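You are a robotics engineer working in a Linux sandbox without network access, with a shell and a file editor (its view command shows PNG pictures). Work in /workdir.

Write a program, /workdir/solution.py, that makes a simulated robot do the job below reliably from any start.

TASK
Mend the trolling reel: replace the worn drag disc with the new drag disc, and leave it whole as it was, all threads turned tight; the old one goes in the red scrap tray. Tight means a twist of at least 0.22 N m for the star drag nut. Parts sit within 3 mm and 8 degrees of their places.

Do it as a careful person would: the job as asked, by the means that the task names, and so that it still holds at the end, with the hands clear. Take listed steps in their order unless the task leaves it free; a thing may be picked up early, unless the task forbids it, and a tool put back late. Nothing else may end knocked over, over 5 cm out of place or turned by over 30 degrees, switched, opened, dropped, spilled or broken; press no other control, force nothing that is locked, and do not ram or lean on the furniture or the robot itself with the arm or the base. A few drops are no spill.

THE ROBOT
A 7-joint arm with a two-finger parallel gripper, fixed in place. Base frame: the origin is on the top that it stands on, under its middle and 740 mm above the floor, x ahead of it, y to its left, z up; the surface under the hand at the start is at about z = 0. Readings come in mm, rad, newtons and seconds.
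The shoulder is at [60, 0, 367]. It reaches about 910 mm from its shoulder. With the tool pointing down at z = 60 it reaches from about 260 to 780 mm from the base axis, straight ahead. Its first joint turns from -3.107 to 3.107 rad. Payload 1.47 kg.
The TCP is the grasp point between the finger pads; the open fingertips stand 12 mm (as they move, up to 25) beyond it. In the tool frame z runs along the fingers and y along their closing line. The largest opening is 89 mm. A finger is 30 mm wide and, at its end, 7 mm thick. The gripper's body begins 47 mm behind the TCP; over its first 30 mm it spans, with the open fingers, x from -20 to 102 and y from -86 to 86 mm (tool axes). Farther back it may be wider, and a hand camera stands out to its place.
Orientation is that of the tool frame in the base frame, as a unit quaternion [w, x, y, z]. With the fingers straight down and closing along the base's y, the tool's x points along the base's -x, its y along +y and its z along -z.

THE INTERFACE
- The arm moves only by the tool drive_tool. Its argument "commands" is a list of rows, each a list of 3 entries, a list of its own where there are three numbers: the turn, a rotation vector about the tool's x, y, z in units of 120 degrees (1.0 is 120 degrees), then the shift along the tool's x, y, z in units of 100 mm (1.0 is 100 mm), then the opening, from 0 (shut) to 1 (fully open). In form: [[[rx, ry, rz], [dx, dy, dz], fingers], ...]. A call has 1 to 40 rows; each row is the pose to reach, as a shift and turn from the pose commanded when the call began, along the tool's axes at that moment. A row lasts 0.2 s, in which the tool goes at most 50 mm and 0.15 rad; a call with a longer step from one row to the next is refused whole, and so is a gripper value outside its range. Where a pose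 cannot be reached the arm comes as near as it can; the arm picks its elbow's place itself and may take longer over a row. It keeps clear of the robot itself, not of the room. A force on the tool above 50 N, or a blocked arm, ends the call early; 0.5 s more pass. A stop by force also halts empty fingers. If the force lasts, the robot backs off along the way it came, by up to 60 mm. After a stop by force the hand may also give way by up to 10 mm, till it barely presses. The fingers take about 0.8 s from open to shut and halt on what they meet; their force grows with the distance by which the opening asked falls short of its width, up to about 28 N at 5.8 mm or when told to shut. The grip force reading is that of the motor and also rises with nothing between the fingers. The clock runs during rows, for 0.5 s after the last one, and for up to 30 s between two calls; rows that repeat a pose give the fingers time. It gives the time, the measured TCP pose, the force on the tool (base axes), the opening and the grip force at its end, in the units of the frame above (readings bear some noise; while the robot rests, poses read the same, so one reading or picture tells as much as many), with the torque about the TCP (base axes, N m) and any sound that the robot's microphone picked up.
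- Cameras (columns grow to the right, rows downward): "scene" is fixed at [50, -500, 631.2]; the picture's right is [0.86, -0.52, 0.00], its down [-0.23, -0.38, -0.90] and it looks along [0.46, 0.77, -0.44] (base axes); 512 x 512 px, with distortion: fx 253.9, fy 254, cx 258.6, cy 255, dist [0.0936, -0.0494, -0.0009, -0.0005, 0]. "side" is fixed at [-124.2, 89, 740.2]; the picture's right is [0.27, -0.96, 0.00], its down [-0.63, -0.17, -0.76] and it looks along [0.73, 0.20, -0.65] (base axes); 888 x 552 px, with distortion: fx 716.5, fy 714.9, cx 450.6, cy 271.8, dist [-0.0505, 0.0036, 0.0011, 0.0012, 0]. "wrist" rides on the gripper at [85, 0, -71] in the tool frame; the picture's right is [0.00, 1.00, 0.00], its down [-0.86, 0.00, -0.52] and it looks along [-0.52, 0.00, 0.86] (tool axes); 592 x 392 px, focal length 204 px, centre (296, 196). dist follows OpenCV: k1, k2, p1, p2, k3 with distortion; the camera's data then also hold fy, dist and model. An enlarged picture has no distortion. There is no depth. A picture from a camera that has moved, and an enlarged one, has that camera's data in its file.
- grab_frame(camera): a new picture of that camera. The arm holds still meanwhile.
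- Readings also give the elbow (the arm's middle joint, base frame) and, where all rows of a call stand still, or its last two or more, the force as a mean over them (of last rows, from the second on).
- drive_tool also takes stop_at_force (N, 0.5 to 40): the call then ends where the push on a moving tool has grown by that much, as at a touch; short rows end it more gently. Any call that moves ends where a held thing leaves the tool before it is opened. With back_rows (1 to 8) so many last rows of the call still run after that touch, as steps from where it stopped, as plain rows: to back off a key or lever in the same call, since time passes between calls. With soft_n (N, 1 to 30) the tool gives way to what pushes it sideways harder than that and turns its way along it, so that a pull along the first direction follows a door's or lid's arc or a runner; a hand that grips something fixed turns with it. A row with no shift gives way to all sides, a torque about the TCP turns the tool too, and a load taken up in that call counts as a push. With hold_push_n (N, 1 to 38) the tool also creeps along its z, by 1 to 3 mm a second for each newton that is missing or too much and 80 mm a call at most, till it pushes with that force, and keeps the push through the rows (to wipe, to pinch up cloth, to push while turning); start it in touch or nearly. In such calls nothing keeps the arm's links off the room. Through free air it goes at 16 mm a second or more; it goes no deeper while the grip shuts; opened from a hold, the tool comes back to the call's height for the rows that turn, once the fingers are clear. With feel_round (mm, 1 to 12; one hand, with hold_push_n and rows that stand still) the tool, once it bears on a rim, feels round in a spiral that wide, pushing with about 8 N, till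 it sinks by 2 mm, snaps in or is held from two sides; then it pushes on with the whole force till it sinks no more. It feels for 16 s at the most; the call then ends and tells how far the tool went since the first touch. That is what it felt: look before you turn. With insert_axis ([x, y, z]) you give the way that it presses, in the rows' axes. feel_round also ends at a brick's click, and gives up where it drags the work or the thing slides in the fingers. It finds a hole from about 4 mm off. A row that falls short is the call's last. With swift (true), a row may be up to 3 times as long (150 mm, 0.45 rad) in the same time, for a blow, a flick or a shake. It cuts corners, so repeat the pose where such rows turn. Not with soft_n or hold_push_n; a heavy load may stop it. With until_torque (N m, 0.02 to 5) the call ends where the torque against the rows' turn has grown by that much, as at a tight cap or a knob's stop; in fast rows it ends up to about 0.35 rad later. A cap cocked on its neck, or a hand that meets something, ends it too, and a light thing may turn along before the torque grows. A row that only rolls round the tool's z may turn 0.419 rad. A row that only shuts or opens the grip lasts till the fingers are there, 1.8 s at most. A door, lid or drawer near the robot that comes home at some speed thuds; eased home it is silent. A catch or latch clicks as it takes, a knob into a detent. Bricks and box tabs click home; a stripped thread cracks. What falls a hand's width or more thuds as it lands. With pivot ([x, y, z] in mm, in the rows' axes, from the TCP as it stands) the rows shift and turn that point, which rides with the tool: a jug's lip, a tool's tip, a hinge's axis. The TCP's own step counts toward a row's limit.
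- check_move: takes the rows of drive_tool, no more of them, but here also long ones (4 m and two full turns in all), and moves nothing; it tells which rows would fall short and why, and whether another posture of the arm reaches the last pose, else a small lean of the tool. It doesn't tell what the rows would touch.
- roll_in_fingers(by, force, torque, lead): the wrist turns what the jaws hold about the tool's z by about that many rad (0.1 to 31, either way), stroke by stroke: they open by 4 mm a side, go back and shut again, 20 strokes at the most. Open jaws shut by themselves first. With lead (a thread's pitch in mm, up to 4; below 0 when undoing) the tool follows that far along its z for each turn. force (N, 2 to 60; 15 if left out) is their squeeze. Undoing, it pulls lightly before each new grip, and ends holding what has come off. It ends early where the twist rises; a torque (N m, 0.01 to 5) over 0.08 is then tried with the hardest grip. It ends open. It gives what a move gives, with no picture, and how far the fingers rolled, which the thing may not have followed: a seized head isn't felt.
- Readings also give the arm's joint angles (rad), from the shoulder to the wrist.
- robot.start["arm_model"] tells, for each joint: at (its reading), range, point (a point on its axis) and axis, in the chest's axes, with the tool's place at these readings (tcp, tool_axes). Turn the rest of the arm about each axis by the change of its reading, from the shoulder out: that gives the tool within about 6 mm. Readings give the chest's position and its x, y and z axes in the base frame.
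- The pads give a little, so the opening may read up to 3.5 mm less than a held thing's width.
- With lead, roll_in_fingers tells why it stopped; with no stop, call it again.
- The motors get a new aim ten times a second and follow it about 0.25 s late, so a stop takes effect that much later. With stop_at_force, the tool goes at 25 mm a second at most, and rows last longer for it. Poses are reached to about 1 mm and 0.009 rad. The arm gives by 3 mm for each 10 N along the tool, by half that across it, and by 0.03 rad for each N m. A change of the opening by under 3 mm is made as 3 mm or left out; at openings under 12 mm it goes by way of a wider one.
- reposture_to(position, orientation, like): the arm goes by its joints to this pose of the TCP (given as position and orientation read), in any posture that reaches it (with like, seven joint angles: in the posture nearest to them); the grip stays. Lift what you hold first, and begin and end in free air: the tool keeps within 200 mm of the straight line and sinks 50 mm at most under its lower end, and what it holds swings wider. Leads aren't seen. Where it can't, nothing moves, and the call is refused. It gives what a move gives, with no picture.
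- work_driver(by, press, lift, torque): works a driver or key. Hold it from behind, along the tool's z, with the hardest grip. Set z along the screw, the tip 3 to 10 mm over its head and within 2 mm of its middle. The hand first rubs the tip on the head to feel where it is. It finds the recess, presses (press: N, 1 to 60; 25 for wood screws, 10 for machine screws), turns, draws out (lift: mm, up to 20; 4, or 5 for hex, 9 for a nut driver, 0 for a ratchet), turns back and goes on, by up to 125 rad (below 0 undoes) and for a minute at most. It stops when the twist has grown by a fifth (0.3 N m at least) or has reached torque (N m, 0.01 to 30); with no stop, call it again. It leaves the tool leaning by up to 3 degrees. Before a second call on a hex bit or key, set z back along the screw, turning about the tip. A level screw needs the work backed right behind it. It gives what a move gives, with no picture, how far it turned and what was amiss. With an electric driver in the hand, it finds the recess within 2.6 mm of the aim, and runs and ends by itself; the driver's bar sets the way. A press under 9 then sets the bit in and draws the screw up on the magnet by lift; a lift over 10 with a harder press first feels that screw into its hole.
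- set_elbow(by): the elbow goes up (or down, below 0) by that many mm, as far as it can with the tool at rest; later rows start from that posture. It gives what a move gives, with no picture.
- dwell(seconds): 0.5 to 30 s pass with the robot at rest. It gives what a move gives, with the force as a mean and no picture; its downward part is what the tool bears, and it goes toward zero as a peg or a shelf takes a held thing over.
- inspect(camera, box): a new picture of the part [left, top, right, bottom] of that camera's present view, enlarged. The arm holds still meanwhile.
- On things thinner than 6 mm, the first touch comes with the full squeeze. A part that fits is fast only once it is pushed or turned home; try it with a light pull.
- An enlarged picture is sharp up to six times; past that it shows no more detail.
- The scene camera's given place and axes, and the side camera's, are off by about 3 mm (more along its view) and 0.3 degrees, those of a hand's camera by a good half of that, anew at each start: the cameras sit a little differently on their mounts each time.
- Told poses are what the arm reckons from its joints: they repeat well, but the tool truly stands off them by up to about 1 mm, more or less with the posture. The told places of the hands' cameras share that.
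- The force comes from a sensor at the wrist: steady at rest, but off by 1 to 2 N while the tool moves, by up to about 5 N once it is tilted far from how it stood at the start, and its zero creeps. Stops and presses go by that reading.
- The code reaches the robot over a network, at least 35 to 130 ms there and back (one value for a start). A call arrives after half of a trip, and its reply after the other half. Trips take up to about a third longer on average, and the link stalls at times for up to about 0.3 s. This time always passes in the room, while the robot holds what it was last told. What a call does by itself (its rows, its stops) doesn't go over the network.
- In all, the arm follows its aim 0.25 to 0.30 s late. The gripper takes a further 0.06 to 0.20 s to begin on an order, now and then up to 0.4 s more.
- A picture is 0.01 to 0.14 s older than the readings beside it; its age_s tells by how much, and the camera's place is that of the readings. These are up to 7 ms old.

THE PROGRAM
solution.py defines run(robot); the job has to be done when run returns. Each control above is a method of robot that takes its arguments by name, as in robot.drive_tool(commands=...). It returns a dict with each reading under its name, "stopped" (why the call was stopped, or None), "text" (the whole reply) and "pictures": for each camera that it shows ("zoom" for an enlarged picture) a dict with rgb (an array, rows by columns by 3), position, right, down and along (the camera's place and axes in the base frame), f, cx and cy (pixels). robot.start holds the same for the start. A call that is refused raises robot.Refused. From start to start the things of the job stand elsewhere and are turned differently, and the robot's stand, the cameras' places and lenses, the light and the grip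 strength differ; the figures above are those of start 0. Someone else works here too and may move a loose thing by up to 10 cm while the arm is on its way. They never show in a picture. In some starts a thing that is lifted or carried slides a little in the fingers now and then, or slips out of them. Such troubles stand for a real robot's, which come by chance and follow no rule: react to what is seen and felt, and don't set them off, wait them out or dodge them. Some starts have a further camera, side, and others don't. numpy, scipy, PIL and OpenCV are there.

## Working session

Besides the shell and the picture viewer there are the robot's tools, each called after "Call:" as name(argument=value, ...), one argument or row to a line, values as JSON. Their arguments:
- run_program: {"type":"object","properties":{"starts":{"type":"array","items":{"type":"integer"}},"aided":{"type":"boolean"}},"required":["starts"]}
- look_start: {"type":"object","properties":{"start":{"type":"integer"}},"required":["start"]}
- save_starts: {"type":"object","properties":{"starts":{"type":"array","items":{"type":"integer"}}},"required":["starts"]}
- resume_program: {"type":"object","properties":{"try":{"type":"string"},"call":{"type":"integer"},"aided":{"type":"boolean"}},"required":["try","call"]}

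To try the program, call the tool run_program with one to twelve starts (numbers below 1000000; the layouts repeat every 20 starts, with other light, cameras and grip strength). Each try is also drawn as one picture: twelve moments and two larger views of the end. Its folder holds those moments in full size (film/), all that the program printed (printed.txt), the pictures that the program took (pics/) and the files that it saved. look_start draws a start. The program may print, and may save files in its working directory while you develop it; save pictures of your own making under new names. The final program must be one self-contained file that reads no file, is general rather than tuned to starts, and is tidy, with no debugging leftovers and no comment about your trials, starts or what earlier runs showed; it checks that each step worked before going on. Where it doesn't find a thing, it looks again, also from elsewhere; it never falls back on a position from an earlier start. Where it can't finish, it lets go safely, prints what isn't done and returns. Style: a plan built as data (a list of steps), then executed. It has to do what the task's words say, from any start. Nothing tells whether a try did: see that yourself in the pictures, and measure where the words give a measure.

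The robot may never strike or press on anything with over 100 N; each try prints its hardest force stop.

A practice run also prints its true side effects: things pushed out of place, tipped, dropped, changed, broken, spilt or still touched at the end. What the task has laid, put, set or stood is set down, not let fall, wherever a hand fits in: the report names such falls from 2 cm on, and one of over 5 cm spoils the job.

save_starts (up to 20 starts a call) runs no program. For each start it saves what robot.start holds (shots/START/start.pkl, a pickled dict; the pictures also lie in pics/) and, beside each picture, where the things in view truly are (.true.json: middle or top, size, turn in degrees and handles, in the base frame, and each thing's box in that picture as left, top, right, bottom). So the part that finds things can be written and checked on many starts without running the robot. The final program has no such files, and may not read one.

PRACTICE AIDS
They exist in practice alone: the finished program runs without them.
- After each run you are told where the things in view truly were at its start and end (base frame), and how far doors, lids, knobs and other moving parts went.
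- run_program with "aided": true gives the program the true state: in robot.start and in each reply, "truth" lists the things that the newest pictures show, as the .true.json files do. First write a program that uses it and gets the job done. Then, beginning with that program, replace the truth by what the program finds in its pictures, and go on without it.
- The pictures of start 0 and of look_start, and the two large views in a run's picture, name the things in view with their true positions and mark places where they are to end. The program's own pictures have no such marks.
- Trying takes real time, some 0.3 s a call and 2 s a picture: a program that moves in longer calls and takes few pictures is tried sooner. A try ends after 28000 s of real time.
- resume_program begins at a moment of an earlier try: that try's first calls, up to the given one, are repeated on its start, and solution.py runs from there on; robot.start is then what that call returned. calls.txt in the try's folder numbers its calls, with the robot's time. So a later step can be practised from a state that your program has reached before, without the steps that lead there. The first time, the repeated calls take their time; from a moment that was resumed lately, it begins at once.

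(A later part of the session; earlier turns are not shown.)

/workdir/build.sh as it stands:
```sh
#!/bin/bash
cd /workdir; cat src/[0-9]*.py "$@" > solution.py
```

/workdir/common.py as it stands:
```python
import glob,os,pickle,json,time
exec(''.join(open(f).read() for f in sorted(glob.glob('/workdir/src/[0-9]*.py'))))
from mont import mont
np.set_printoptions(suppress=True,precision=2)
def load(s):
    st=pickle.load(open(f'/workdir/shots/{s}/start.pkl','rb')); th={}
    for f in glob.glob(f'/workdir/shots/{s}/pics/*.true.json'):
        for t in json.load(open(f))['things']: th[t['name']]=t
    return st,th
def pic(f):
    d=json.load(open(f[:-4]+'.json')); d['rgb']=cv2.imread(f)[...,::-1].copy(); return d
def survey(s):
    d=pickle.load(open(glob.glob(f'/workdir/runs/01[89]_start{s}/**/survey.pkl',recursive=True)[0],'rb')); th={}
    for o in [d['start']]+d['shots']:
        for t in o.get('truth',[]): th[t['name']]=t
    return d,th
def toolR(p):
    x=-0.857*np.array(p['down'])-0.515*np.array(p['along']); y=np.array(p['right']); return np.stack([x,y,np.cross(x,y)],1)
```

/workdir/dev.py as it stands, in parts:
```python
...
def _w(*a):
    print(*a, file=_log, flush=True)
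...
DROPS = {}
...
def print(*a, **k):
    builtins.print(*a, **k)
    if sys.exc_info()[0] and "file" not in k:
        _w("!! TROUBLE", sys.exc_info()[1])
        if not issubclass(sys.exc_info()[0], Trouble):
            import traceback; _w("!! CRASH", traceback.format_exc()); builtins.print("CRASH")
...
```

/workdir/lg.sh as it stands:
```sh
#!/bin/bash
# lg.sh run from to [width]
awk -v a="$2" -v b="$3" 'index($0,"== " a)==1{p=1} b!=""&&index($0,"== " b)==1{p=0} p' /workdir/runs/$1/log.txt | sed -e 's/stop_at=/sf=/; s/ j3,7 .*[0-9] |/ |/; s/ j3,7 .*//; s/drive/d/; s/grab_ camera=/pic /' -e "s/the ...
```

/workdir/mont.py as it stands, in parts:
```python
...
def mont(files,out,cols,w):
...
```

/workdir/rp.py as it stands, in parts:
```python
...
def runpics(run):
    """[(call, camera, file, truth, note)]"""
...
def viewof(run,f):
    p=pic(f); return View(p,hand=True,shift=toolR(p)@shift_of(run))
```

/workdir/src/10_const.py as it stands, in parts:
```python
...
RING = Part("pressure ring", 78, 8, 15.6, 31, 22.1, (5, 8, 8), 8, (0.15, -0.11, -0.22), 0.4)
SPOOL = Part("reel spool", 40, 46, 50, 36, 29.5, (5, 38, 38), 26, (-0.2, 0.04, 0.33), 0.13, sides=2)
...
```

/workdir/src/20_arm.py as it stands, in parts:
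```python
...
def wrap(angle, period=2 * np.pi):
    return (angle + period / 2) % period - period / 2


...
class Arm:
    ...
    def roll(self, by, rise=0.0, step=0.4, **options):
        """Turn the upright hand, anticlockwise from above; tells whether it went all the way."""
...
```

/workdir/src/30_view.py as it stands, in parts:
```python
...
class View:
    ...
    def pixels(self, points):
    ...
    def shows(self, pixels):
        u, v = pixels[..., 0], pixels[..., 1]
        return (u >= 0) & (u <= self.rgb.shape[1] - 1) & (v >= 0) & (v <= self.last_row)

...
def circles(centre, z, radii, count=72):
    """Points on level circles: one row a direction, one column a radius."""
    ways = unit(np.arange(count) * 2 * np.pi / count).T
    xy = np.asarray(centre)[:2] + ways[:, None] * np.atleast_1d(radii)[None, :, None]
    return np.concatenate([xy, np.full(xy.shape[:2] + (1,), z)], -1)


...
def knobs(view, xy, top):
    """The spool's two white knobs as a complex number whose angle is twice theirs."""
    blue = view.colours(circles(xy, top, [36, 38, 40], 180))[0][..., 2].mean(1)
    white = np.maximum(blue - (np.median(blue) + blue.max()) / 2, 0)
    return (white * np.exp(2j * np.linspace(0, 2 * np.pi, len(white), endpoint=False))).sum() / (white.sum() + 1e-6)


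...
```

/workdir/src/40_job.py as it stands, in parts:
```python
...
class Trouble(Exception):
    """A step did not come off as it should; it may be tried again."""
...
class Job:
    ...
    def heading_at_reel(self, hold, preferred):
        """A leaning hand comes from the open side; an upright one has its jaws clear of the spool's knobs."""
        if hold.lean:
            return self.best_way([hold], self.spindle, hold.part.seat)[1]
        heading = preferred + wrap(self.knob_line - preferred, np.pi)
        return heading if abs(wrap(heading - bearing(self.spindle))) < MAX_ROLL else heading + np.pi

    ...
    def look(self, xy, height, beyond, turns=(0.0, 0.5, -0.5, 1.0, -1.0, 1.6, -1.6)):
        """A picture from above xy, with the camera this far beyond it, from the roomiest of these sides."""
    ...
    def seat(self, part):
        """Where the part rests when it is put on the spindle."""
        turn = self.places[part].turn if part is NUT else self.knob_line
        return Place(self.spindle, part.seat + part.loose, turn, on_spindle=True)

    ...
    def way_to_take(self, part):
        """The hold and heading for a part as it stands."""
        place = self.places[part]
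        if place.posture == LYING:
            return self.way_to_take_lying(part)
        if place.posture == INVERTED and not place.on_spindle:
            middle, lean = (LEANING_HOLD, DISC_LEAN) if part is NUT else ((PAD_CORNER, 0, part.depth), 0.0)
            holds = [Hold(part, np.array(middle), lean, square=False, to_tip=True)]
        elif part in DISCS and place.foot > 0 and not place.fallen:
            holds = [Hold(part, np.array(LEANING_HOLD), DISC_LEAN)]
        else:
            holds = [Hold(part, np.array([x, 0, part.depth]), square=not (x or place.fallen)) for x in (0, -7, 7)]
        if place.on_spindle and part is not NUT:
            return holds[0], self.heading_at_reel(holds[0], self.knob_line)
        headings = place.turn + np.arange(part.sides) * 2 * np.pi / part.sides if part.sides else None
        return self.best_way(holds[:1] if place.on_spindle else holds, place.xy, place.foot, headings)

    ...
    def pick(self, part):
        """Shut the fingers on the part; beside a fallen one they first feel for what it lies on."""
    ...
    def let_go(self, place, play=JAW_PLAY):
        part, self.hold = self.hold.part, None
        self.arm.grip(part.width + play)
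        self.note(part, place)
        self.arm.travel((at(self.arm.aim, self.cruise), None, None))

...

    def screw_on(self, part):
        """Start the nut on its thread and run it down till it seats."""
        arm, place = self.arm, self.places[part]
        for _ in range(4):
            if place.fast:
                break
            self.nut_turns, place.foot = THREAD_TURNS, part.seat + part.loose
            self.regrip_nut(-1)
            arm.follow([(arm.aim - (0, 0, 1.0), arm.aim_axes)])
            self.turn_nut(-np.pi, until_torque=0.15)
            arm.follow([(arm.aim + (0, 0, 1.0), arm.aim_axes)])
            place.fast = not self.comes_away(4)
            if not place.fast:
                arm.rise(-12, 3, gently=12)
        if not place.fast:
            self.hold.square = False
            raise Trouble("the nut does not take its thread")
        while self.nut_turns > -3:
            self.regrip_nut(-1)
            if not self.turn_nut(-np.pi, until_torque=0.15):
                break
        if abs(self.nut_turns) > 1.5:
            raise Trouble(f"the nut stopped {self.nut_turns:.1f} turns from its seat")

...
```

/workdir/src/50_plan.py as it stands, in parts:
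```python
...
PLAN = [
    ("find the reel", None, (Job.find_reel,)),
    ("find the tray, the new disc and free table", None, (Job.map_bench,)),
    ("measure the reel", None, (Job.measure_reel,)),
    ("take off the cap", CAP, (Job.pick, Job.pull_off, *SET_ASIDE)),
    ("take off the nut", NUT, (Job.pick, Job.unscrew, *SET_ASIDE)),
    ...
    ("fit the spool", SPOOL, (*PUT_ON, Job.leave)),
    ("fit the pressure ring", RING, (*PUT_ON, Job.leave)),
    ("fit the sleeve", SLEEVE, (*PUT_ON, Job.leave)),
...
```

```bash
cd /workdir; ./lg.sh 041_start181 "fit the spool" "fit the press" 230; echo; ./lg.sh 041_start190 "screw the nut" "push on" 200 | head -50
```

```text
== fit the spool
 149 d10  t314 p[333.8,38.2,165.2] F[0.3,-0.1,0.0] Tz0.00 w88.8
 150 pic wrist | 
   SPOT reel spool 2.86 (array([330., -11.]), 0.0, 0)
   FOUND reel spool [330.6 -11.3] foot 0.0 turn -2 posture 0
   HEADING -2 (bearing -2) [ 0.   0.  29.5]
 151 d18  t319 p[331.2,-11.2,80.7] F[0.2,0.1,0.4] Tz0.01 w49.6
 152 d9 sf=4 t321 p[330.6,-11.6,52.4] F[0.4,0.4,0.4] Tz0.00 w49.6
 153 d1  t322 p[330.6,-11.6,52.5] F[0.4,0.3,-0.4] Tz0.02 w36.0
 154 d3 sf=10 t324 p[330.5,-12.0,67.2] F[0.1,0.2,-1.7] Tz0.00 w36.0
 155 d16  t325 p[330.4,-11.7,177.9] F[-0.1,0.3,0.1] Tz0.00 w0.0 | stop 4: the held thing left the tool; [meas]
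 156 d1  t326 p[330.6,-11.7,177.9] F[0.4,0.4,0.3] Tz0.00 w0.0
!! TROUBLE the reel spool slipped out of the fingers
 157 pic wrist | 
 158 d1  t327 p[330.6,-11.7,177.8] F[0.3,0.5,0.2] Tz0.00 w13.9
 159 d14  t331 p[334.6,38.3,164.6] F[0.2,0.1,0.1] Tz0.00 w88.8
 160 pic wrist | 
   SPOT reel spool 2.87 (array([331., -11.]), 0.0, 0)
   FOUND reel spool [330.9 -10.7] foot 0.0 turn 0 posture 0
   HEADING 0 (bearing -2) [ 0.   0.  29.5]
 161 d15  t334 p[330.9,-10.8,165.3] F[0.3,0.2,-0.2] Tz0.01 w49.9
 162 d36 sf=4 t342 p[330.9,-11.0,48.9] F[0.7,0.4,0.8] Tz0.02 w49.9 | stop 36: force; [line]
 163 d1 sf=10 t343 p[330.5,-11.0,50.1] F[0.3,0.1,0.2] Tz0.01 w49.9
 164 d1  t345 p[330.9,-11.3,50.6] F[-0.5,0.3,5.0] Tz-0.01 w36.0
 165 d30 sf=10 t351 p[330.7,-10.8,197.5] F[0.2,0.3,-1.8] Tz0.00 w36.0
   HEADING -2 (bearing -2) [ 0.   0.  29.5]
 166 d6  t353 p[330.5,-11.7,82.9] F[0.3,0.4,-1.6] Tz0.02 w36.0
 167 d24 sf=3 t357 p[331.2,-11.1,51.0] F[0.5,0.1,-1.4] Tz0.00 w36.0 | stops so far: 1,the hardest at 50 N / stop 15: the force on the tool passed its limit at 50 N (the readings are from after the stop); [meas]
 168 d1  t358 p[331.2,-11.3,50.8] F[0.2,0.2,-1.5] Tz0.01 w36.0 | stops so far: 1,the hardest at 50 N
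 169 d1  t358 p[331.3,-11.3,50.7] F[0.2,0.3,-0.1] Tz0.00 w49.6 | stops so far: 1,the hardest at 50 N
 170 d4  t360 p[331.1,-10.9,164.5] F[0.3,0.5,-0.2] Tz0.00 w49.6 | stops so far: 1,the hardest at 50 N
 171 d14  t364 p[334.2,38.2,164.9] F[0.5,0.4,0.2] Tz0.00 w88.8 | stops so far: 1,the hardest at 50 N
 172 pic wrist | 
   SPOT reel spool 2.83 (array([331., -11.]), 0.0, 0)
   FOUND reel spool [331.3 -11.5] foot 0.0 turn -2 posture 0
   HEADING -2 (bearing -2) [ 0.   0.  29.5]
 173 d18  t368 p[330.4,-11.6,79.9] F[0.3,0.2,0.1] Tz0.00 w49.6 | stops so far: 1,the hardest at 50 N
 174 d9 sf=4 t370 p[331.9,-11.7,52.8] F[0.7,0.5,0.3] Tz0.01 w49.6 | stops so far: 1,the hardest at 50 N
 175 d1  t372 p[331.8,-11.7,52.7] F[0.3,-0.1,0.6] Tz0.03 w36.0 | stops so far: 1,the hardest at 50 N
 176 d3 sf=10 t374 p[331.0,-11.7,67.8] F[0.3,0.5,-1.5] Tz0.00 w36.0 | stops so far: 1,the hardest at 50 N
 177 d16  t377 p[330.3,285.3,192.4] F[0.5,0.4,-1.6] Tz0.01 w36.0 | stops so far: 1,the hardest at 50 N
 178 d31 sf=4 t383 p[330.8,284.6,92.9] F[0.3,0.3,-1.7] Tz0.01 w36.0 | stops so far: 1,the hardest at 50 N / stop 25: force; [line]
 179 d1  t384 p[330.8,284.7,92.9] F[0.2,0.1,-1.3] Tz0.01 w36.0 | stops so far: 1,the hardest at 50 N
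 180 d1  t385 p[330.8,284.7,92.9] F[0.1,0.2,-0.1] Tz0.01 w49.6 | stops so far: 1,the hardest at 50 N
 181 d3  t387 p[330.5,284.4,165.4] F[0.7,0.5,-0.2] Tz0.01 w49.6 | stops so far: 1,the hardest at 50 N

== screw the nut tight
 192 d6  t399 p[109.3,580.5,164.6] F[0.1,-0.1,-0.1] Tz0.00 w88.8
 193 pic wrist | 
   SPOT star drag nut 3.07 (array([115., 650.]), 0.0, 0)
   FOUND star drag nut [115.1 650.8] foot 0.0 turn 27 posture 0
   HEADING 87 (bearing 85) [ 0.   0.  18.5]
 194 d7  t402 p[115.0,650.5,53.2] F[0.0,-0.1,-0.1] Tz0.00 w56.0
 195 d9 sf=4 t404 p[115.1,651.0,24.8] F[-0.2,-0.1,-0.3] Tz0.00 w56.0
 196 d1  t406 p[115.1,651.4,25.4] F[-0.4,-0.2,-0.2] Tz0.00 w42.0
 197 d3 sf=10 t407 p[115.4,650.6,40.7] F[0.3,-0.1,-0.6] Tz0.00 w42.0
 198 d13  t410 p[283.6,570.5,165.7] F[0.1,-0.1,-0.4] Tz0.00 w37.6
 199 d1  t411 p[283.7,570.5,165.5] F[0.0,-0.3,-0.3] Tz0.00 w37.6
 200 d1  t412 p[283.7,570.5,165.5] F[0.1,-0.2,-0.5] Tz0.00 w37.6
!! TROUBLE the star drag nut does not go down its peg
 201 pic wrist | 
 202 d1 sf=15 t413 p[284.0,570.4,170.9] F[0.0,-0.1,-0.4] Tz0.00 w37.6
 203 d1  t414 p[284.0,570.3,170.6] F[0.1,-0.2,-0.5] Tz0.00 w37.6
   HEADING 85 (bearing 85) [ 0.   0.  18.5]
 204 d10  t416 p[115.9,650.4,55.3] F[0.1,0.0,-0.3] Tz0.00 w37.6
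 205 d1  t417 p[115.9,650.4,55.8] F[0.1,0.0,-0.2] Tz0.00 w37.6
 206 d24 sf=3 t421 p[115.6,650.1,16.8] F[0.0,-0.7,0.2] Tz0.01 w37.6 | stop 19: force; [line]
 207 d1  t422 p[115.6,650.2,16.8] F[0.1,-0.5,0.5] Tz0.01 w37.6
 208 d1  t424 p[116.2,650.8,18.8] F[-0.1,-0.7,4.0] Tz-0.01 w65.6
 209 d5  t426 p[116.0,650.1,165.8] F[0.3,-0.4,-0.3] Tz0.00 w55.6
 210 d3  t427 p[109.6,580.1,164.4] F[0.1,-0.1,-0.3] Tz0.00 w88.8
 211 pic wrist | 
   SPOT star drag nut 3.36 (array([121., 655.]), 0.0, 0)
   FOUND star drag nut [120.7 655.5] foot 0.0 turn 25 posture 0
   HEADING 85 (bearing 85) [ 0.   0.  18.5]
 212 d7  t430 p[120.9,655.7,53.0] F[0.3,-0.2,-0.5] Tz-0.01 w55.6
 213 d9 sf=4 t432 p[121.3,655.4,25.8] F[0.3,0.0,-0.1] Tz0.00 w55.6
 214 d1  t434 p[121.2,655.4,25.8] F[0.1,-0.2,0.1] Tz0.01 w42.0
 215 d3 sf=10 t435 p[121.5,655.7,40.5] F[0.2,-0.3,-0.3] Tz0.00 w42.0
 216 d13  t438 p[283.7,570.3,165.3] F[0.1,-0.1,-0.3] Tz0.01 w42.0
 217 d18 sf=4 t441 p[284.1,569.8,133.1] F[0.6,-0.3,0.2] Tz-0.01 w42.0 | stop 12: force; [line]
 218 d1  t442 p[284.1,569.8,133.1] F[0.3,-0.3,0.1] Tz-0.01 w42.0
 219 d1  t443 p[284.1,569.8,133.2] F[0.2,-0.7,0.0] Tz0.00 w56.0
 220 d4  t444 p[284.4,569.9,133.4] F[0.3,-0.6,-0.3] Tz0.00 w56.0
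 221 d1  t446 p[284.2,570.1,133.6] F[0.2,-0.1,-0.5] Tz-0.03 w42.0
 222 d1  t447 p[284.2,570.1,133.6] F[0.2,-1.3,1.9] Tz-0.03 w42.0
 223 d9 until_t=0.15 t449 p[284.1,570.1,132.8] F[-0.7,-0.7,2.5] Tz0.03 w42.0
 224 d1  t450 p[284.1,570.1,132.8] F[-0.1,0.5,0.5] Tz-0.04 w42.0
 225 d4 sf=4 t451 p[284.1,570.1,132.8] F[-0.1,0.1,-0.2] Tz-0.04 w42.0 | stop 3: force; [line]
 226 d1  t452 p[284.1,570.1,132.8] F[-0.1,-0.1,-0.2] Tz-0.04 w42.0
 227 d2  t453 p[284.1,570.1,132.8] F[-0.1,-0.1,-0.2] Tz-0.04 w42.0
 228 d1  t454 p[284.1,570.0,132.8] F[0.0,-0.2,0.0] Tz0.00 w56.0
 229 d9  t457 p[283.9,569.8,133.1] F[0.1,-0.3,-0.3] Tz0.00 w56.0
 230 d1  t459 p[284.2,570.1,133.3] F[-0.1,-1.1,2.2] Tz0.03 w42.0
 231 d9 until_t=0.15 t461 p[284.0,570.1,132.4] F[0.1,0.5,0.3] Tz0.01 w42.0
 232 d1  t462 p[284.0,569.8,132.1] F[0.2,-0.1,-0.4] Tz-0.01 w56.0
```

```bash
cd /workdir; ./lg.sh 041_start190 "measure" "take off the cap" 200 | tail -3; ./lg.sh 041_start190 "take off the spool" "take off the worn" 200;  ./lg.sh 041_start190 "fit the spool" "screw" 200; grep -h -A12 "== take off the spool" runs/041_*/log.txt | grep "stop_at=3" | sed 's/j3,7.*|/|/' | cut -c1-150
```

```text
  16 d18  t40 p[351.4,581.1,249.8] F[0.2,0.0,0.0] Tz0.00 w88.8
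  17 pic wrist | 
   spindle [283.7  570.07] shift [0.78 0.56 0.  ] knobs 90.3
== take off the spool
 114 d6  t229 p[283.9,569.9,165.3] F[0.3,-0.1,-0.2] Tz0.00 w49.6
 115 d18 sf=4 t233 p[283.6,570.2,91.9] F[0.0,-0.1,0.1] Tz0.00 w49.6
 116 d1  t235 p[283.6,570.3,92.0] F[0.2,-0.3,-0.1] Tz0.00 w36.0
 117 d21 sf=10 t240 p[283.7,569.9,197.3] F[0.1,-0.2,-2.1] Tz0.00 w36.0
   HEADING 93 (bearing 93) [ 0.   0.  29.5]
 118 d12  t243 p[35.1,465.6,82.4] F[0.3,-0.3,-1.8] Tz0.00 w36.0
 119 d24 sf=3 t246 p[35.5,466.3,52.2] F[0.3,-0.2,-1.8] Tz0.00 w36.0 | stop 14: force; [line]
 120 d1  t247 p[35.5,466.5,52.0] F[0.0,0.0,-1.3] Tz0.01 w36.0
 121 d1  t248 p[35.5,466.4,52.0] F[0.4,-0.1,-0.1] Tz0.00 w49.6
 122 d4  t250 p[35.2,465.6,164.9] F[0.1,0.1,-0.4] Tz-0.01 w49.6
== fit the spool
 154 d12  t332 p[38.5,415.7,165.0] F[0.0,0.0,-0.1] Tz0.00 w88.8
 155 pic wrist | 
   SPOT reel spool 2.90 (array([ 36., 466.]), 0.0, 0)
   FOUND reel spool [ 35.6 465.8] foot 0.0 turn 95 posture 0
   HEADING 95 (bearing 93) [ 0.   0.  29.5]
 156 d7  t334 p[35.4,465.5,80.5] F[0.0,0.2,-0.1] Tz0.00 w49.6
 157 d9 sf=4 t336 p[35.7,466.1,52.4] F[0.0,0.2,-0.2] Tz0.00 w49.6
 158 d1  t338 p[35.8,466.2,52.4] F[0.2,0.7,0.0] Tz-0.02 w36.4
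 159 d3 sf=10 t339 p[36.2,466.2,67.6] F[0.1,0.1,-1.9] Tz0.00 w36.4
 160 d15  t343 p[283.5,570.0,192.8] F[0.3,-0.1,-1.6] Tz0.00 w36.4
 161 d31 sf=4 t349 p[284.1,570.1,92.2] F[0.0,0.0,-1.9] Tz0.00 w36.4 | stop 27: force; [line]
 162 d1  t350 p[283.8,570.5,92.2] F[1.0,-0.1,-1.7] Tz0.00 w36.4
 163 d1  t351 p[283.8,570.6,92.2] F[0.2,0.2,0.0] Tz-0.01 w49.6
 164 d3  t352 p[283.8,569.9,165.0] F[-0.1,0.0,-0.1] Tz0.00 w49.6
== fit the pressure ring
 165 d7  t354 p[95.0,492.1,165.0] F[0.1,0.1,0.1] Tz0.00 w88.8
 166 pic wrist | 
   SPOT pressure ring 2.00 (array([ 99., 562.]), 0.0, 0)
   FOUND pressure ring [ 99.  562.2] foot 0.0 turn 0 posture 0
   HEADING 86 (bearing 86) [ 0.   0.  22.1]
 167 d7  t356 p[98.6,561.8,53.9] F[0.2,0.2,0.1] Tz-0.01 w44.8
 168 d9 sf=4 t358 p[99.4,562.5,26.3] F[0.0,-0.1,0.2] Tz0.00 w44.8
 169 d1  t360 p[99.4,562.6,26.4] F[-0.3,-0.1,0.1] Tz0.00 w30.4
 170 d3 sf=10 t361 p[98.9,561.9,41.3] F[-0.2,0.2,-0.4] Tz0.00 w30.4
 171 d13  t365 p[284.1,570.2,166.4] F[0.1,-0.3,-0.2] Tz0.00 w30.4
 172 d24 sf=4 t369 p[283.9,570.4,104.2] F[0.0,0.0,0.6] Tz0.00 w30.8 | stop 19: force; [line]
 173 d1  t370 p[284.0,570.4,104.2] F[-0.3,-0.1,0.3] Tz0.00 w30.8
 174 d1  t371 p[284.0,570.3,104.1] F[0.1,-0.1,0.1] Tz-0.01 w44.8
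 175 d3  t372 p[283.1,570.1,165.3] F[0.4,-0.1,0.1] Tz0.00 w44.8
== fit the sleeve
 176 d8  t374 p[188.4,344.7,165.1] F[0.1,0.0,-0.2] Tz0.00 w88.8
 177 pic wrist | 
   SPOT spacer sleeve 2.16 (array([211., 410.]), 0.0, 0)
   FOUND spacer sleeve [211.  410.1] foot 0.0 turn 0 posture 0
   HEADING 70 (bearing 70) [ 0.   0.  20.3]
 178 d7  t376 p[210.8,410.5,55.6] F[0.0,-0.2,-0.1] Tz0.00 w33.6
 179 d9 sf=4 t379 p[210.8,409.9,27.7] F[0.1,-0.1,-0.1] Tz0.00 w33.6
 180 d1  t380 p[210.8,409.9,27.8] F[0.0,-0.1,0.2] Tz0.00 w20.0
 181 d3 sf=10 t381 p[210.7,409.6,42.3] F[0.0,-0.1,-0.3] Tz-0.01 w20.0
 182 d13  t385 p[283.9,570.3,166.7] F[0.1,-0.3,-0.2] Tz0.00 w20.0
 183 d22 sf=4 t387 p[284.0,569.5,123.9] F[0.2,-0.7,-0.3] Tz0.01 w20.0 | stop 11: force; [line]
 184 d1  t388 p[284.1,570.1,124.5] F[0.1,0.0,-0.1] Tz0.00 w20.0
 185 d3 hold_pu=6 feel_ro=4 t391 p[283.9,569.1,113.8] F[-0.2,-0.4,0.8] Tz0.00 w20.0 | the tool went since the first touch: [-0.3,-0.8,-11.0] / stop 3: it sank and bears again,or is held from two sides
 186 d1  t392 p[284.2,569.3,113.8] F[0.0,-0.4,0.2] Tz0.00 w20.0
 187 d1 sf=10 t393 p[283.9,569.3,115.8] F[0.1,-0.1,-0.1] Tz-0.01 w20.0
 188 d10 sf=4 t394 p[284.1,569.4,113.8] F[-0.1,-0.2,0.3] Tz0.00 w20.0 | stop 5: force; [line]
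 189 d1  t395 p[284.1,569.4,113.8] F[-0.1,-0.1,0.0] Tz0.00 w20.0
 190 d1  t396 p[284.1,569.4,113.7] F[-0.1,0.1,-0.2] Tz0.00 w34.0
 191 d3  t398 p[283.5,569.4,165.0] F[-0.1,0.0,-0.2] Tz0.00 w34.0
 119 drive24 stop_at=3 t252 p[605.2,141.3,53.0] F[0.4,0.5,-1.3] Tz0.00 w36.0 | stopped in row 13: the force on the tool changed by as much as was aske
 118 drive24 stop_at=3 t249 p[330.9,-11.1,53.3] F[0.0,0.1,-1.1] Tz0.00 w36.0 | stopped in row 12: the force on the tool changed by as much as was aske
 118 drive24 stop_at=3 t244 p[5.3,-339.4,53.4] F[-0.5,-0.2,-1.2] Tz0.01 w35.9 | stopped in row 12: the force on the tool changed by as much as was ask
 132 drive24 stop_at=3 t285 p[20.6,-450.6,55.7] F[0.1,0.2,-2.0] Tz0.00 w36.0 | stopped in row 11: the force on the tool changed by as much as was aske
 118 drive24 stop_at=3 t250 p[123.9,364.0,53.3] F[-0.1,0.0,-1.4] Tz-0.01 w36.1 | stopped in row 12: the force on the tool changed by as much as was as
 118 drive24 stop_at=3 t249 p[301.5,322.9,52.7] F[0.1,-0.1,1.1] Tz-0.01 w36.0 | stopped in row 13: the force on the tool changed by as much as was ask
 118 drive24 stop_at=3 t247 p[529.8,100.9,53.1] F[-0.1,0.1,-1.4] Tz0.01 w36.0 | stopped in row 12: the force on the tool changed by as much as was ask
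 119 drive24 stop_at=3 t250 p[442.7,-87.0,59.6] F[0.9,-0.1,-1.4] Tz0.00 w36.0 | stopped in row 8: the force on the tool changed by as much as was aske
 119 drive24 stop_at=3 t246 p[450.1,-30.0,52.8] F[-0.2,0.0,-1.7] Tz0.00 w36.0 | stopped in row 13: the force on the tool changed by as much as was ask
 119 drive24 stop_at=3 t246 p[35.5,466.3,52.2] F[0.3,-0.2,-1.8] Tz0.00 w36.0 | stopped in row 14: the force on the tool changed by as much as was aske
 118 drive24 stop_at=3 t256 p[115.1,316.6,52.8] F[-0.6,0.4,-2.2] Tz0.00 w36.0 | stopped in row 13: the force on the tool changed by as much as was ask
```

View /workdir/runs/041_start190/film.png

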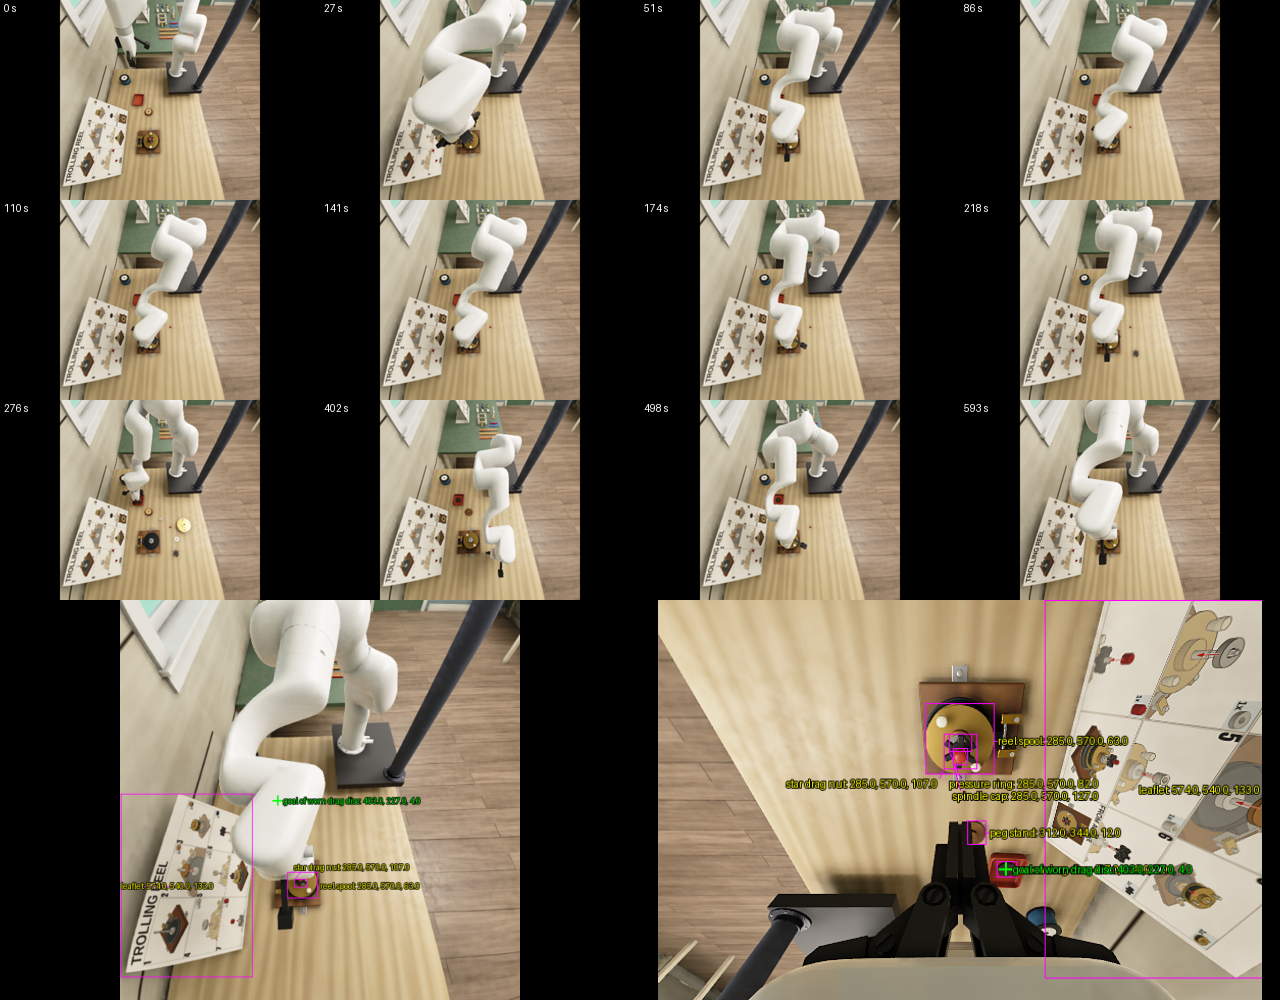

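```bash
cd /workdir; ls runs/041_start190/pics | tail -12; ls runs/041_start190/film; cat mont.py; cat rp.py
```

```text
214_wrist.json
214_wrist.png
231_wrist.json
231_wrist.png
240_wrist.json
240_wrist.png
251_wrist.json
251_wrist.png
329_wrist.json
329_wrist.png
330_zoom.json
330_zoom.png
00_0s.png
01_27s.png
02_51s.png
03_86s.png
04_110s.png
05_141s.png
06_174s.png
07_218s.png
08_276s.png
09_402s.png
10_498s.png
11_593s.png
import sys,cv2,numpy as np
def mont(files,out,cols,w):
    ims=[]
    for f in files:
        im=cv2.imread(f) if isinstance(f,str) else f
        h=int(im.shape[0]*w/im.shape[1]); ims.append(cv2.resize(im,(w,h),interpolation=cv2.INTER_AREA if w<im.shape[1] else cv2.INTER_CUBIC))
    H=max(i.shape[0] for i in ims)
    rows=(len(ims)+cols-1)//cols
    M=np.zeros((rows*H,cols*w,3),np.uint8)
    for k,i in enumerate(ims):
        M[k//cols*H:k//cols*H+i.shape[0],k%cols*w:k%cols*w+w]=i
        cv2.putText(M,str(k),(k%cols*w+3,k//cols*H+16),0,0.55,(0,255,255),2)
    cv2.imwrite(out,M)
if __name__=='__main__':
    mont(sys.argv[4:],sys.argv[1],int(sys.argv[2]),int(sys.argv[3]))
# run pictures with their truth
from common import *
import re
def runpics(run):
    """[(call, camera, file, truth, note)]"""
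    files=sorted(glob.glob(f'{run}/pics/*.png')); files=[f for f in files if not os.path.basename(f).startswith('000')]
    log=open(f'{run}/log.txt').read().split('\n')
    calls=[(i,l) for i,l in enumerate(log) if re.match(r'\s*\d+ (grab_|inspe)',l)]
    out=[]; step=None
    for (i,l),f in zip(calls,files):
        n=int(l.split()[0]); tf=f'{run}/truth_{n:03d}.json'
        tr={t['name']:t for t in json.load(open(tf))} if os.path.exists(tf) else {}
        out.append((n,os.path.basename(f)[4:-4],f,tr,log[i+1] if i+1<len(log) else ''))
    assert len(calls)==len(files),(len(calls),len(files))
    return out
def shift_of(run):
    m=re.search(r'shift \[(.*?)\]',open(f'{run}/log.txt').read()); return np.array([float(x) for x in m.group(1).split()])
def viewof(run,f):
    p=pic(f); return View(p,hand=True,shift=toolR(p)@shift_of(run))
```

```bash
cd /workdir; cat > kn.py <<'E'
from rp import *
import sys
run=sys.argv[1]; sp=np.array([283.7,570.07])
for n,cam,f,tr,nx in runpics(run):
    if cam!='wrist': continue
    v=viewof(run,f)
    if v.shows(v.pixels(circles(sp,86,45,8))).all(): k=knobs(v,sp,86); print(n,f[-13:],np.degrees(np.angle(k)/2).round(),abs(k).round(2))
E
python3 kn.py runs/041_start190; ./lg.sh 041_start190 "screw the nut" "move" 200 | tail -n +50 | grep -v "w56.0" | cut -c1-100 | tail -62
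```

```text
5 007_wrist.png -90.0 0.99
7 010_wrist.png -89.0 0.98
9 013_wrist.png -90.0 0.98
13 017_wrist.png -90.0 0.98
15 020_wrist.png -90.0 0.98
17 022_wrist.png -89.0 0.98
 234 d1  t466 p[284.3,570.0,132.6] F[-0.2,-1.4,2.1] Tz0.02 w42.0
 235 d9 until_t=0.15 t469 p[284.0,570.4,131.9] F[0.3,0.8,0.1] Tz0.03 w42.0
 238 d1  t474 p[283.7,570.3,131.2] F[0.3,-0.2,-0.2] Tz0.03 w42.0
 239 d9 until_t=0.15 t477 p[284.4,570.2,130.2] F[0.7,0.0,-0.2] Tz0.00 w42.0
 242 d1  t482 p[283.9,570.5,131.0] F[0.3,-0.1,-0.4] Tz0.02 w42.0
 243 d9 until_t=0.15 t484 p[284.2,570.0,130.4] F[0.2,-0.1,-0.3] Tz-0.01 w42.0
 246 d1  t490 p[284.2,570.1,130.8] F[0.6,-0.4,-0.5] Tz0.03 w42.0
 247 d9 until_t=0.15 t492 p[283.8,570.2,129.9] F[0.4,0.1,-0.3] Tz0.01 w42.0
 250 d1  t498 p[284.3,570.1,129.7] F[0.3,-0.2,-0.1] Tz0.01 w42.0
 251 d9 until_t=0.15 t500 p[283.9,570.3,129.1] F[0.2,0.4,-0.8] Tz-0.04 w42.4
 254 d1  t505 p[283.9,570.2,129.5] F[0.4,-0.4,-0.1] Tz0.00 w42.0
 255 d9 until_t=0.15 t508 p[284.4,569.9,128.6] F[0.6,0.2,-0.3] Tz-0.04 w42.0
 258 d1  t513 p[284.1,570.0,128.6] F[0.2,-0.3,-0.4] Tz0.03 w42.0
 259 d9 until_t=0.15 t516 p[284.1,570.1,127.8] F[0.5,0.1,-0.6] Tz-0.04 w42.0
 262 d1  t521 p[283.8,570.3,127.9] F[0.3,-0.1,-0.3] Tz0.03 w42.0
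 263 d9 until_t=0.15 t523 p[284.5,570.1,127.1] F[0.6,1.5,-0.7] Tz0.00 w42.0
 266 d1  t529 p[283.9,570.4,127.7] F[0.4,-0.3,-0.4] Tz0.01 w42.0
 267 d9 until_t=0.15 t531 p[284.3,569.9,126.9] F[0.4,-0.3,-0.2] Tz-0.04 w42.0
 270 d1  t537 p[284.0,570.4,126.3] F[0.1,-0.5,-0.2] Tz0.03 w42.0
 271 d9 until_t=0.15 t539 p[284.2,570.3,125.5] F[1.3,3.0,-0.4] Tz-0.22 w42.0 | stop 9: torque; [meas
 274 d1  t544 p[284.3,570.3,125.6] F[0.8,-3.2,2.2] Tz-0.03 w42.4
 275 d2  t545 p[284.4,570.3,125.4] F[0.4,2.9,-0.3] Tz0.31 w42.0
 276 d2  t546 p[284.4,570.3,125.2] F[0.6,3.2,-0.5] Tz0.15 w42.0
 277 d2  t547 p[284.5,570.3,125.1] F[-0.6,0.4,-0.4] Tz0.30 w42.0
 278 d2  t548 p[284.5,570.3,125.0] F[1.9,1.0,-0.3] Tz0.18 w42.0
 279 d2  t549 p[284.5,570.0,124.8] F[0.0,-3.1,-0.6] Tz0.52 w42.0
 280 d2  t550 p[284.5,570.0,124.7] F[0.0,-2.4,-0.5] Tz0.53 w42.0
 281 d1  t551 p[284.5,570.3,125.9] F[0.2,-0.1,-0.6] Tz0.00 w55.6
   nut_turns -0.02
== push on the cap
 283 d10  t555 p[129.3,403.4,164.9] F[0.4,-0.1,-0.7] Tz0.00 w88.8
 284 pic wrist | 
   SPOT spindle cap 2.11 (array([139., 474.]), 0.0, 0)
 285 inspe camera=wrist box=[253,50,333,130] | 
   FOUND spindle cap [138.4 474.4] foot 0.0 turn 0 posture 0
   HEADING 81 (bearing 81) [ 0.   0.  19.5]
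 286 d7  t557 p[137.7,474.2,55.0] F[0.4,0.0,-0.6] Tz0.00 w30.0
 287 d9 sf=4 t559 p[137.5,474.2,27.1] F[0.4,-0.1,-0.4] Tz0.00 w30.0
 288 d1  t561 p[137.5,474.1,27.1] F[0.3,-0.2,-0.4] Tz0.00 w16.0
 289 d3 sf=10 t562 p[138.1,474.5,41.8] F[0.5,-0.1,-0.3] Tz0.00 w16.0
 290 d13  t565 p[283.8,570.8,166.6] F[0.4,-0.2,-0.9] Tz0.00 w16.0
 291 d15 sf=4 t567 p[283.4,570.9,153.7] F[0.7,-0.2,-0.5] Tz0.00 w16.0 | stop 5: force; [line]
 292 d1  t567 p[283.4,570.9,153.8] F[0.7,-0.4,-0.6] Tz0.00 w16.0
 293 d3 hold_pu=6 feel_ro=4 t571 p[283.8,569.6,146.5] F[0.6,-0.6,0.8] Tz0.00 w16.0 | the tool went s
 294 d1  t572 p[284.0,569.6,146.5] F[0.3,-0.8,0.3] Tz0.00 w16.0
 295 d1 sf=10 t573 p[284.0,569.8,148.9] F[0.3,-0.3,-0.7] Tz0.00 w16.0
 296 d9 sf=4 t574 p[284.1,569.8,146.7] F[0.2,-0.6,0.1] Tz0.00 w16.0 | stop 4: force; [line]
 297 d1  t575 p[284.1,569.8,146.7] F[0.4,-0.5,0.1] Tz0.00 w16.0
 298 d1  t576 p[284.0,569.8,146.6] F[0.2,-0.2,-0.3] Tz0.00 w30.0
 299 d2  t577 p[284.2,569.9,164.8] F[0.3,0.1,-0.5] Tz0.01 w30.0
 300 d4  t578 p[284.2,569.4,172.7] F[0.5,-0.3,-0.7] Tz0.00 w0.0
 301 d11 sf=3 t581 p[283.7,570.6,159.8] F[0.4,0.1,0.0] Tz0.01 w0.0 | stop 11: force; [line]
 302 d2  t582 p[283.8,570.7,159.7] F[0.4,-0.3,1.8] Tz0.01 w0.0
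 303 d2  t583 p[283.9,570.8,159.6] F[0.2,-1.0,3.3] Tz0.01 w0.0
 304 d2  t584 p[284.0,570.9,159.5] F[-0.2,-1.3,6.1] Tz0.01 w0.0
 305 d2  t585 p[284.1,571.1,159.4] F[-0.5,-2.2,7.6] Tz0.01 w0.0
 306 d2  t586 p[283.8,571.2,159.5] F[0.0,-2.9,8.9] Tz0.01 w0.0
 307 d2  t588 p[283.7,571.1,159.4] F[0.2,-1.9,9.8] Tz0.01 w0.0
 308 d2  t588 p[283.5,570.2,158.3] F[0.3,-2.6,11.8] Tz0.00 w0.0 | heard: snap
 309 d4  t590 p[283.5,570.1,159.4] F[0.3,-0.3,-0.5] Tz0.00 w0.0
 310 d2  t591 p[283.8,569.9,173.0] F[0.2,-0.1,-0.7] Tz0.00 w0.0
```

```bash
cd /workdir; python3 - <<'E'
import cv2
from mont import mont
ims=[]
for f in ('00_0s','08_276s','09_402s'):
    im=cv2.imread(f'runs/041_start190/film/{f}.png'); print(im.shape); h=im.shape[0]
    ims.append(im[int(.56*h):int(.84*h),int(.32*h):int(.72*h)])
mont(ims,'v/m.png',3,500)
E
```

```text
(400, 640, 3)
(400, 640, 3)
(400, 640, 3)
```

View /workdir/v/m.png

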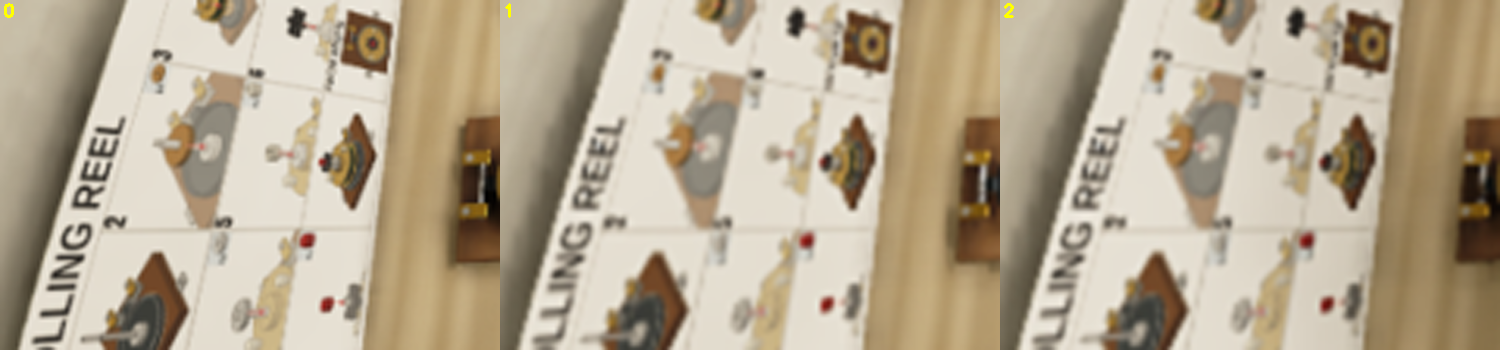

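```bash
cd /workdir; python3 - <<'E'
import cv2
from mont import mont
ims=[]
for f in ('00_0s','08_276s','09_402s'):
    im=cv2.imread(f'runs/041_start190/film/{f}.png')
    ims.append(im[225:325,250:400])
mont(ims,'v/m.png',3,450)
E
```

```text
(no output)
```

View /workdir/v/m.png

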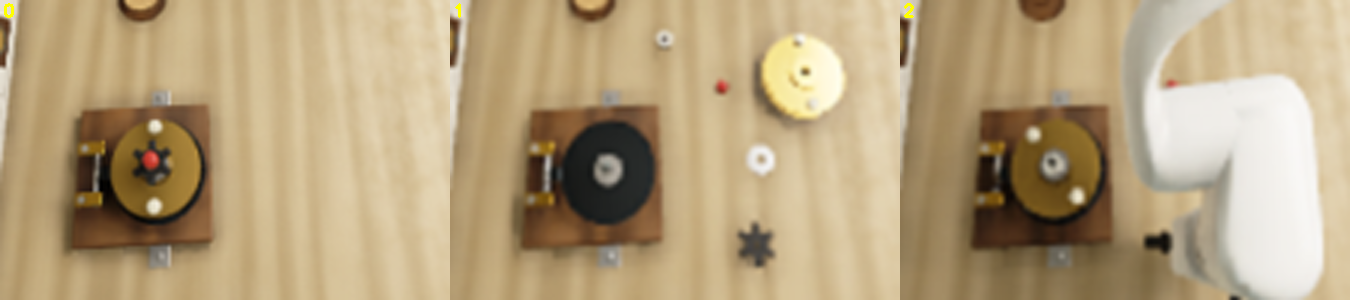

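```bash
cd /workdir; cp -r src src_v4; python3 - <<'E'
p='src/40_job.py'; s=open(p).read()
s=s.replace("""            return holds[0], self.heading_at_reel(holds[0], self.knob_line)
""","""            askew = wrap(place.turn - self.knob_line, np.pi) if part is SPOOL else 0.0
            return holds[0], self.heading_at_reel(holds[0], self.knob_line) + askew
""")
s=s.replace("""    def screw_on(self, part):
""","""    def line_up(self, part):
        \"\"\"Turn the spool on the spindle till its knobs are seen to stand as they did.\"\"\"
        for _ in range(3):
            view = self.look(self.spindle, self.cruise + 20, 20.0)
            self.places[part].turn = np.angle(knobs(view, self.spindle, part.seat + part.height)) / 2
            askew = wrap(self.places[part].turn - self.knob_line, np.pi)
            if abs(askew) < np.radians(4):
                return
            self.pick(part)
            self.arm.roll(-askew, step=0.15)
            self.let_go(self.seat(part))
        raise Trouble(f"the {part.name} stands askew")

    def screw_on(self, part):
""")
open(p,'w').write(s)
p='src/50_plan.py'; s=open(p).read()
s=s.replace("""    ("fit the pressure ring",""","""    ("turn the spool as it was", SPOOL, (Job.line_up,)),
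    ("fit the pressure ring",""")
open(p,'w').write(s)
E
cat res.py cfg.py; cat runs/041_start190/calls.txt | sed -n 160,168p; ls runs/041_start190/state*
```

```text
def run(robot):
    import pickle, glob, re
    r = _Spy(robot)
    best = None
    for d in RESUME:
        calls = {int(l.split()[0]): float(l.split()[1]) for l in open("/workdir/runs/%s/calls.txt" % d) if l.split()[0].isdigit()}
        for f in glob.glob("/workdir/runs/%s/state_*.pkl" % d):
            st = pickle.load(open(f, "rb"))
            e = np.linalg.norm(st["armstate"][0] - np.array(robot.start["position"])) + abs(calls[int(f[-7:-4])] - robot.start["clock"])
            if best is None or e < best[0]: best = (e, f, st, d)
    e, f, st, d = best
    n = int(f[-7:-4]); title = None; last = 0
    for l in open("/workdir/runs/%s/log.txt" % d):
        m = re.match(r"\s*(\d+) ", l)
        if m: last = int(m.group(1))
        if l.startswith("== ") and last == n: title = l[3:].strip()
    _w("resumed", f, round(e, 1), title)
    job = Job(r)
    parts = {p.name: p for p in (CAP, NUT, SLEEVE, RING, SPOOL, WORN_DISC, NEW_DISC)}
    job.places = {parts[k]: Place(**v) for k, v in st.pop("places").items()}
    job.bench = Bench.__new__(Bench); job.bench.__dict__.update(st.pop("bench"))
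    job.arm.aim, job.arm.aim_axes, job.arm.jaws = st.pop("armstate")
    job.__dict__.update(st)
    plan = PLAN[[t for t, *_ in PLAN].index(title):][:STEPS]
    for step in plan:
        if not carry_out(job, *step):
            job.give_up(); print("Not done:", step[0]); return
    job.withdraw()
    print("done")
RESUME = ["024_start%d" % k for k in range(40, 52)]
STEPS = 20
160 342.8 s drive_tool
161 348.7 s drive_tool
162 349.5 s drive_tool
163 350.7 s drive_tool
164 351.9 s drive_tool
165 353.9 s drive_tool
166 354.0 s grab_frame
167 356.0 s drive_tool
168 358.4 s drive_tool
runs/041_start190/state_017.pkl
runs/041_start190/state_027.pkl
runs/041_start190/state_095.pkl
runs/041_start190/state_104.pkl
runs/041_start190/state_113.pkl
runs/041_start190/state_122.pkl
runs/041_start190/state_136.pkl
runs/041_start190/state_153.pkl
runs/041_start190/state_164.pkl
runs/041_start190/state_175.pkl
runs/041_start190/state_191.pkl
runs/041_start190/state_282.pkl
```

```bash
cd /workdir; cat > cfg.py <<'E'
RESUME = ["041_start190"]
STEPS = 2
_t = [s for s in PLAN if s[0].startswith("turn the spool")][0]
PLAN[:] = [("fit the pressure ring", SPOOL, _t[2])] + [("fit the ring" if s[0] == "fit the pressure ring" else s[0], *s[1:]) for s in PLAN if s[1] is RING and s[0].startswith("fit")]
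E
./build.sh dev.py res.py cfg.py
```

```text
(no output)
```

Call:
resume_program(
  try="041_start190",
  call=164,
)

```text
start 190: the program ran to its end; ended at 376 s after 14 calls; force stops 0; side effects: none; picture: runs/042_start190/film.png
truly, at the start (base frame, mm): new drag disc middle [312.0, 344.0, 17.0], turned -107.0 degrees; reel spool middle [285.0, 570.0, 63.0], turned -90.0 degrees; pressure ring middle [285.0, 570.0, 82.0], turned -90.0 degrees; spacer sleeve middle [285.0, 570.0, 93.0], turned -90.0 degrees; star drag nut middle [285.0, 570.0, 107.0], turned -90.0 degrees; spindle cap middle [285.0, 570.0, 127.0], turned -90.0 degrees; red scrap tray inside top [403.0, 227.0, 4.0], turned -94.0 degrees; red scrap tray middle [403.0, 227.0, 11.0], turned -94.0 degrees; bulk line spool middle [540.0, 10.0, 27.0], turned -90.0 degrees; peg stand middle [312.0, 344.0, 12.0], turned -107.0 degrees
truly, at the end (base frame, mm): new drag disc middle [285.0, 570.0, 37.0], turned -2.0 degrees; reel spool middle [285.0, 570.0, 63.0], turned -91.0 degrees; pressure ring middle [285.0, 570.0, 82.0], turned -90.0 degrees; spacer sleeve middle [212.0, 411.0, 7.0], turned -111.0 degrees; star drag nut middle [117.0, 651.0, 7.0], turned 27.0 degrees; spindle cap middle [140.0, 475.0, 8.0], turned -100.0 degrees; red scrap tray inside top [403.0, 227.0, 4.0], turned -94.0 degrees; leaflet middle [574.0, 540.0, 133.0], turned -89.0 degrees; peg stand middle [312.0, 344.0, 12.0], turned -107.0 degrees
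done
```

```bash
cd /workdir; sed 's/j3,7.*//' runs/042_start190/log.txt | cut -c1-130
```

```text
resumed /workdir/runs/041_start190/state_164.pkl 0.1 fit the pressure ring
== fit the pressure ring
   1 drive7  t354 p[260.0,509.5,185.0] F[0.1,0.0,0.0] Tz0.00 w49.6 
   2 grab_ camera=wrist | 
== fit the ring
   3 drive6  t356 p[94.6,492.5,165.1] F[0.3,-0.1,-0.2] Tz0.00 w88.8 
   4 grab_ camera=wrist | 
   SPOT pressure ring 1.99 (array([ 99., 562.]), 0.0, 0)
   FOUND pressure ring [ 99.3 562.5] foot 0.0 turn 0 posture 0
   HEADING 86 (bearing 86) [ 0.   0.  22.1]
   5 drive7  t358 p[98.9,562.2,53.9] F[0.1,-0.1,-0.1] Tz0.00 w44.4 
   6 drive9 stop_at=4 t360 p[99.1,562.7,26.2] F[0.2,0.2,0.1] Tz0.00 w44.4 
   7 drive1  t362 p[99.2,562.6,26.2] F[0.3,0.1,0.2] Tz0.00 w30.4 
   8 drive3 stop_at=10 t363 p[98.9,562.5,41.2] F[0.0,0.3,-0.4] Tz0.00 w30.4 
   9 drive13  t367 p[283.7,570.5,165.4] F[0.2,-0.1,-0.3] Tz0.00 w30.4 
  10 drive24 stop_at=4 t371 p[283.9,570.5,104.1] F[0.3,-0.2,0.3] Tz-0.01 w30.4 
  11 drive1  t372 p[283.9,570.5,104.1] F[0.0,-0.3,0.2] Tz0.00 w30.4 
  12 drive1  t373 p[283.9,570.4,104.0] F[0.2,0.0,-0.1] Tz0.00 w44.8 
  13 drive3  t374 p[283.8,570.1,165.5] F[0.1,0.1,-0.2] Tz0.00 w44.8 
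  14 drive7  t376 p[283.8,570.4,299.9] F[0.1,-0.1,-0.2] Tz0.00 w44.8 
```

```bash
cd /workdir; cat > twist.py <<'E'

_leave = Job.leave
def _leave2(self, part):
    if part is SPOOL:
        a = np.random.default_rng(int(abs(self.spindle[0] * 1e4))).uniform(-1.5, 1.5)
        _w("   DROP twist %.0f" % np.degrees(a)); self.arm.roll(a, step=0.2)
    _leave(self, part)
for _i, _s in enumerate(PLAN): PLAN[_i] = (_s[0], _s[1], tuple(_leave2 if a is _leave else a for a in _s[2]))
DROPS.update(ring=0.2, disc=0.25, nut=0.2, sleeve=0.2, cap=0.2, spool=0.15)
E
./build.sh dev.py twist.py; python3 -c "import solution"
```

```text
(no output)
```

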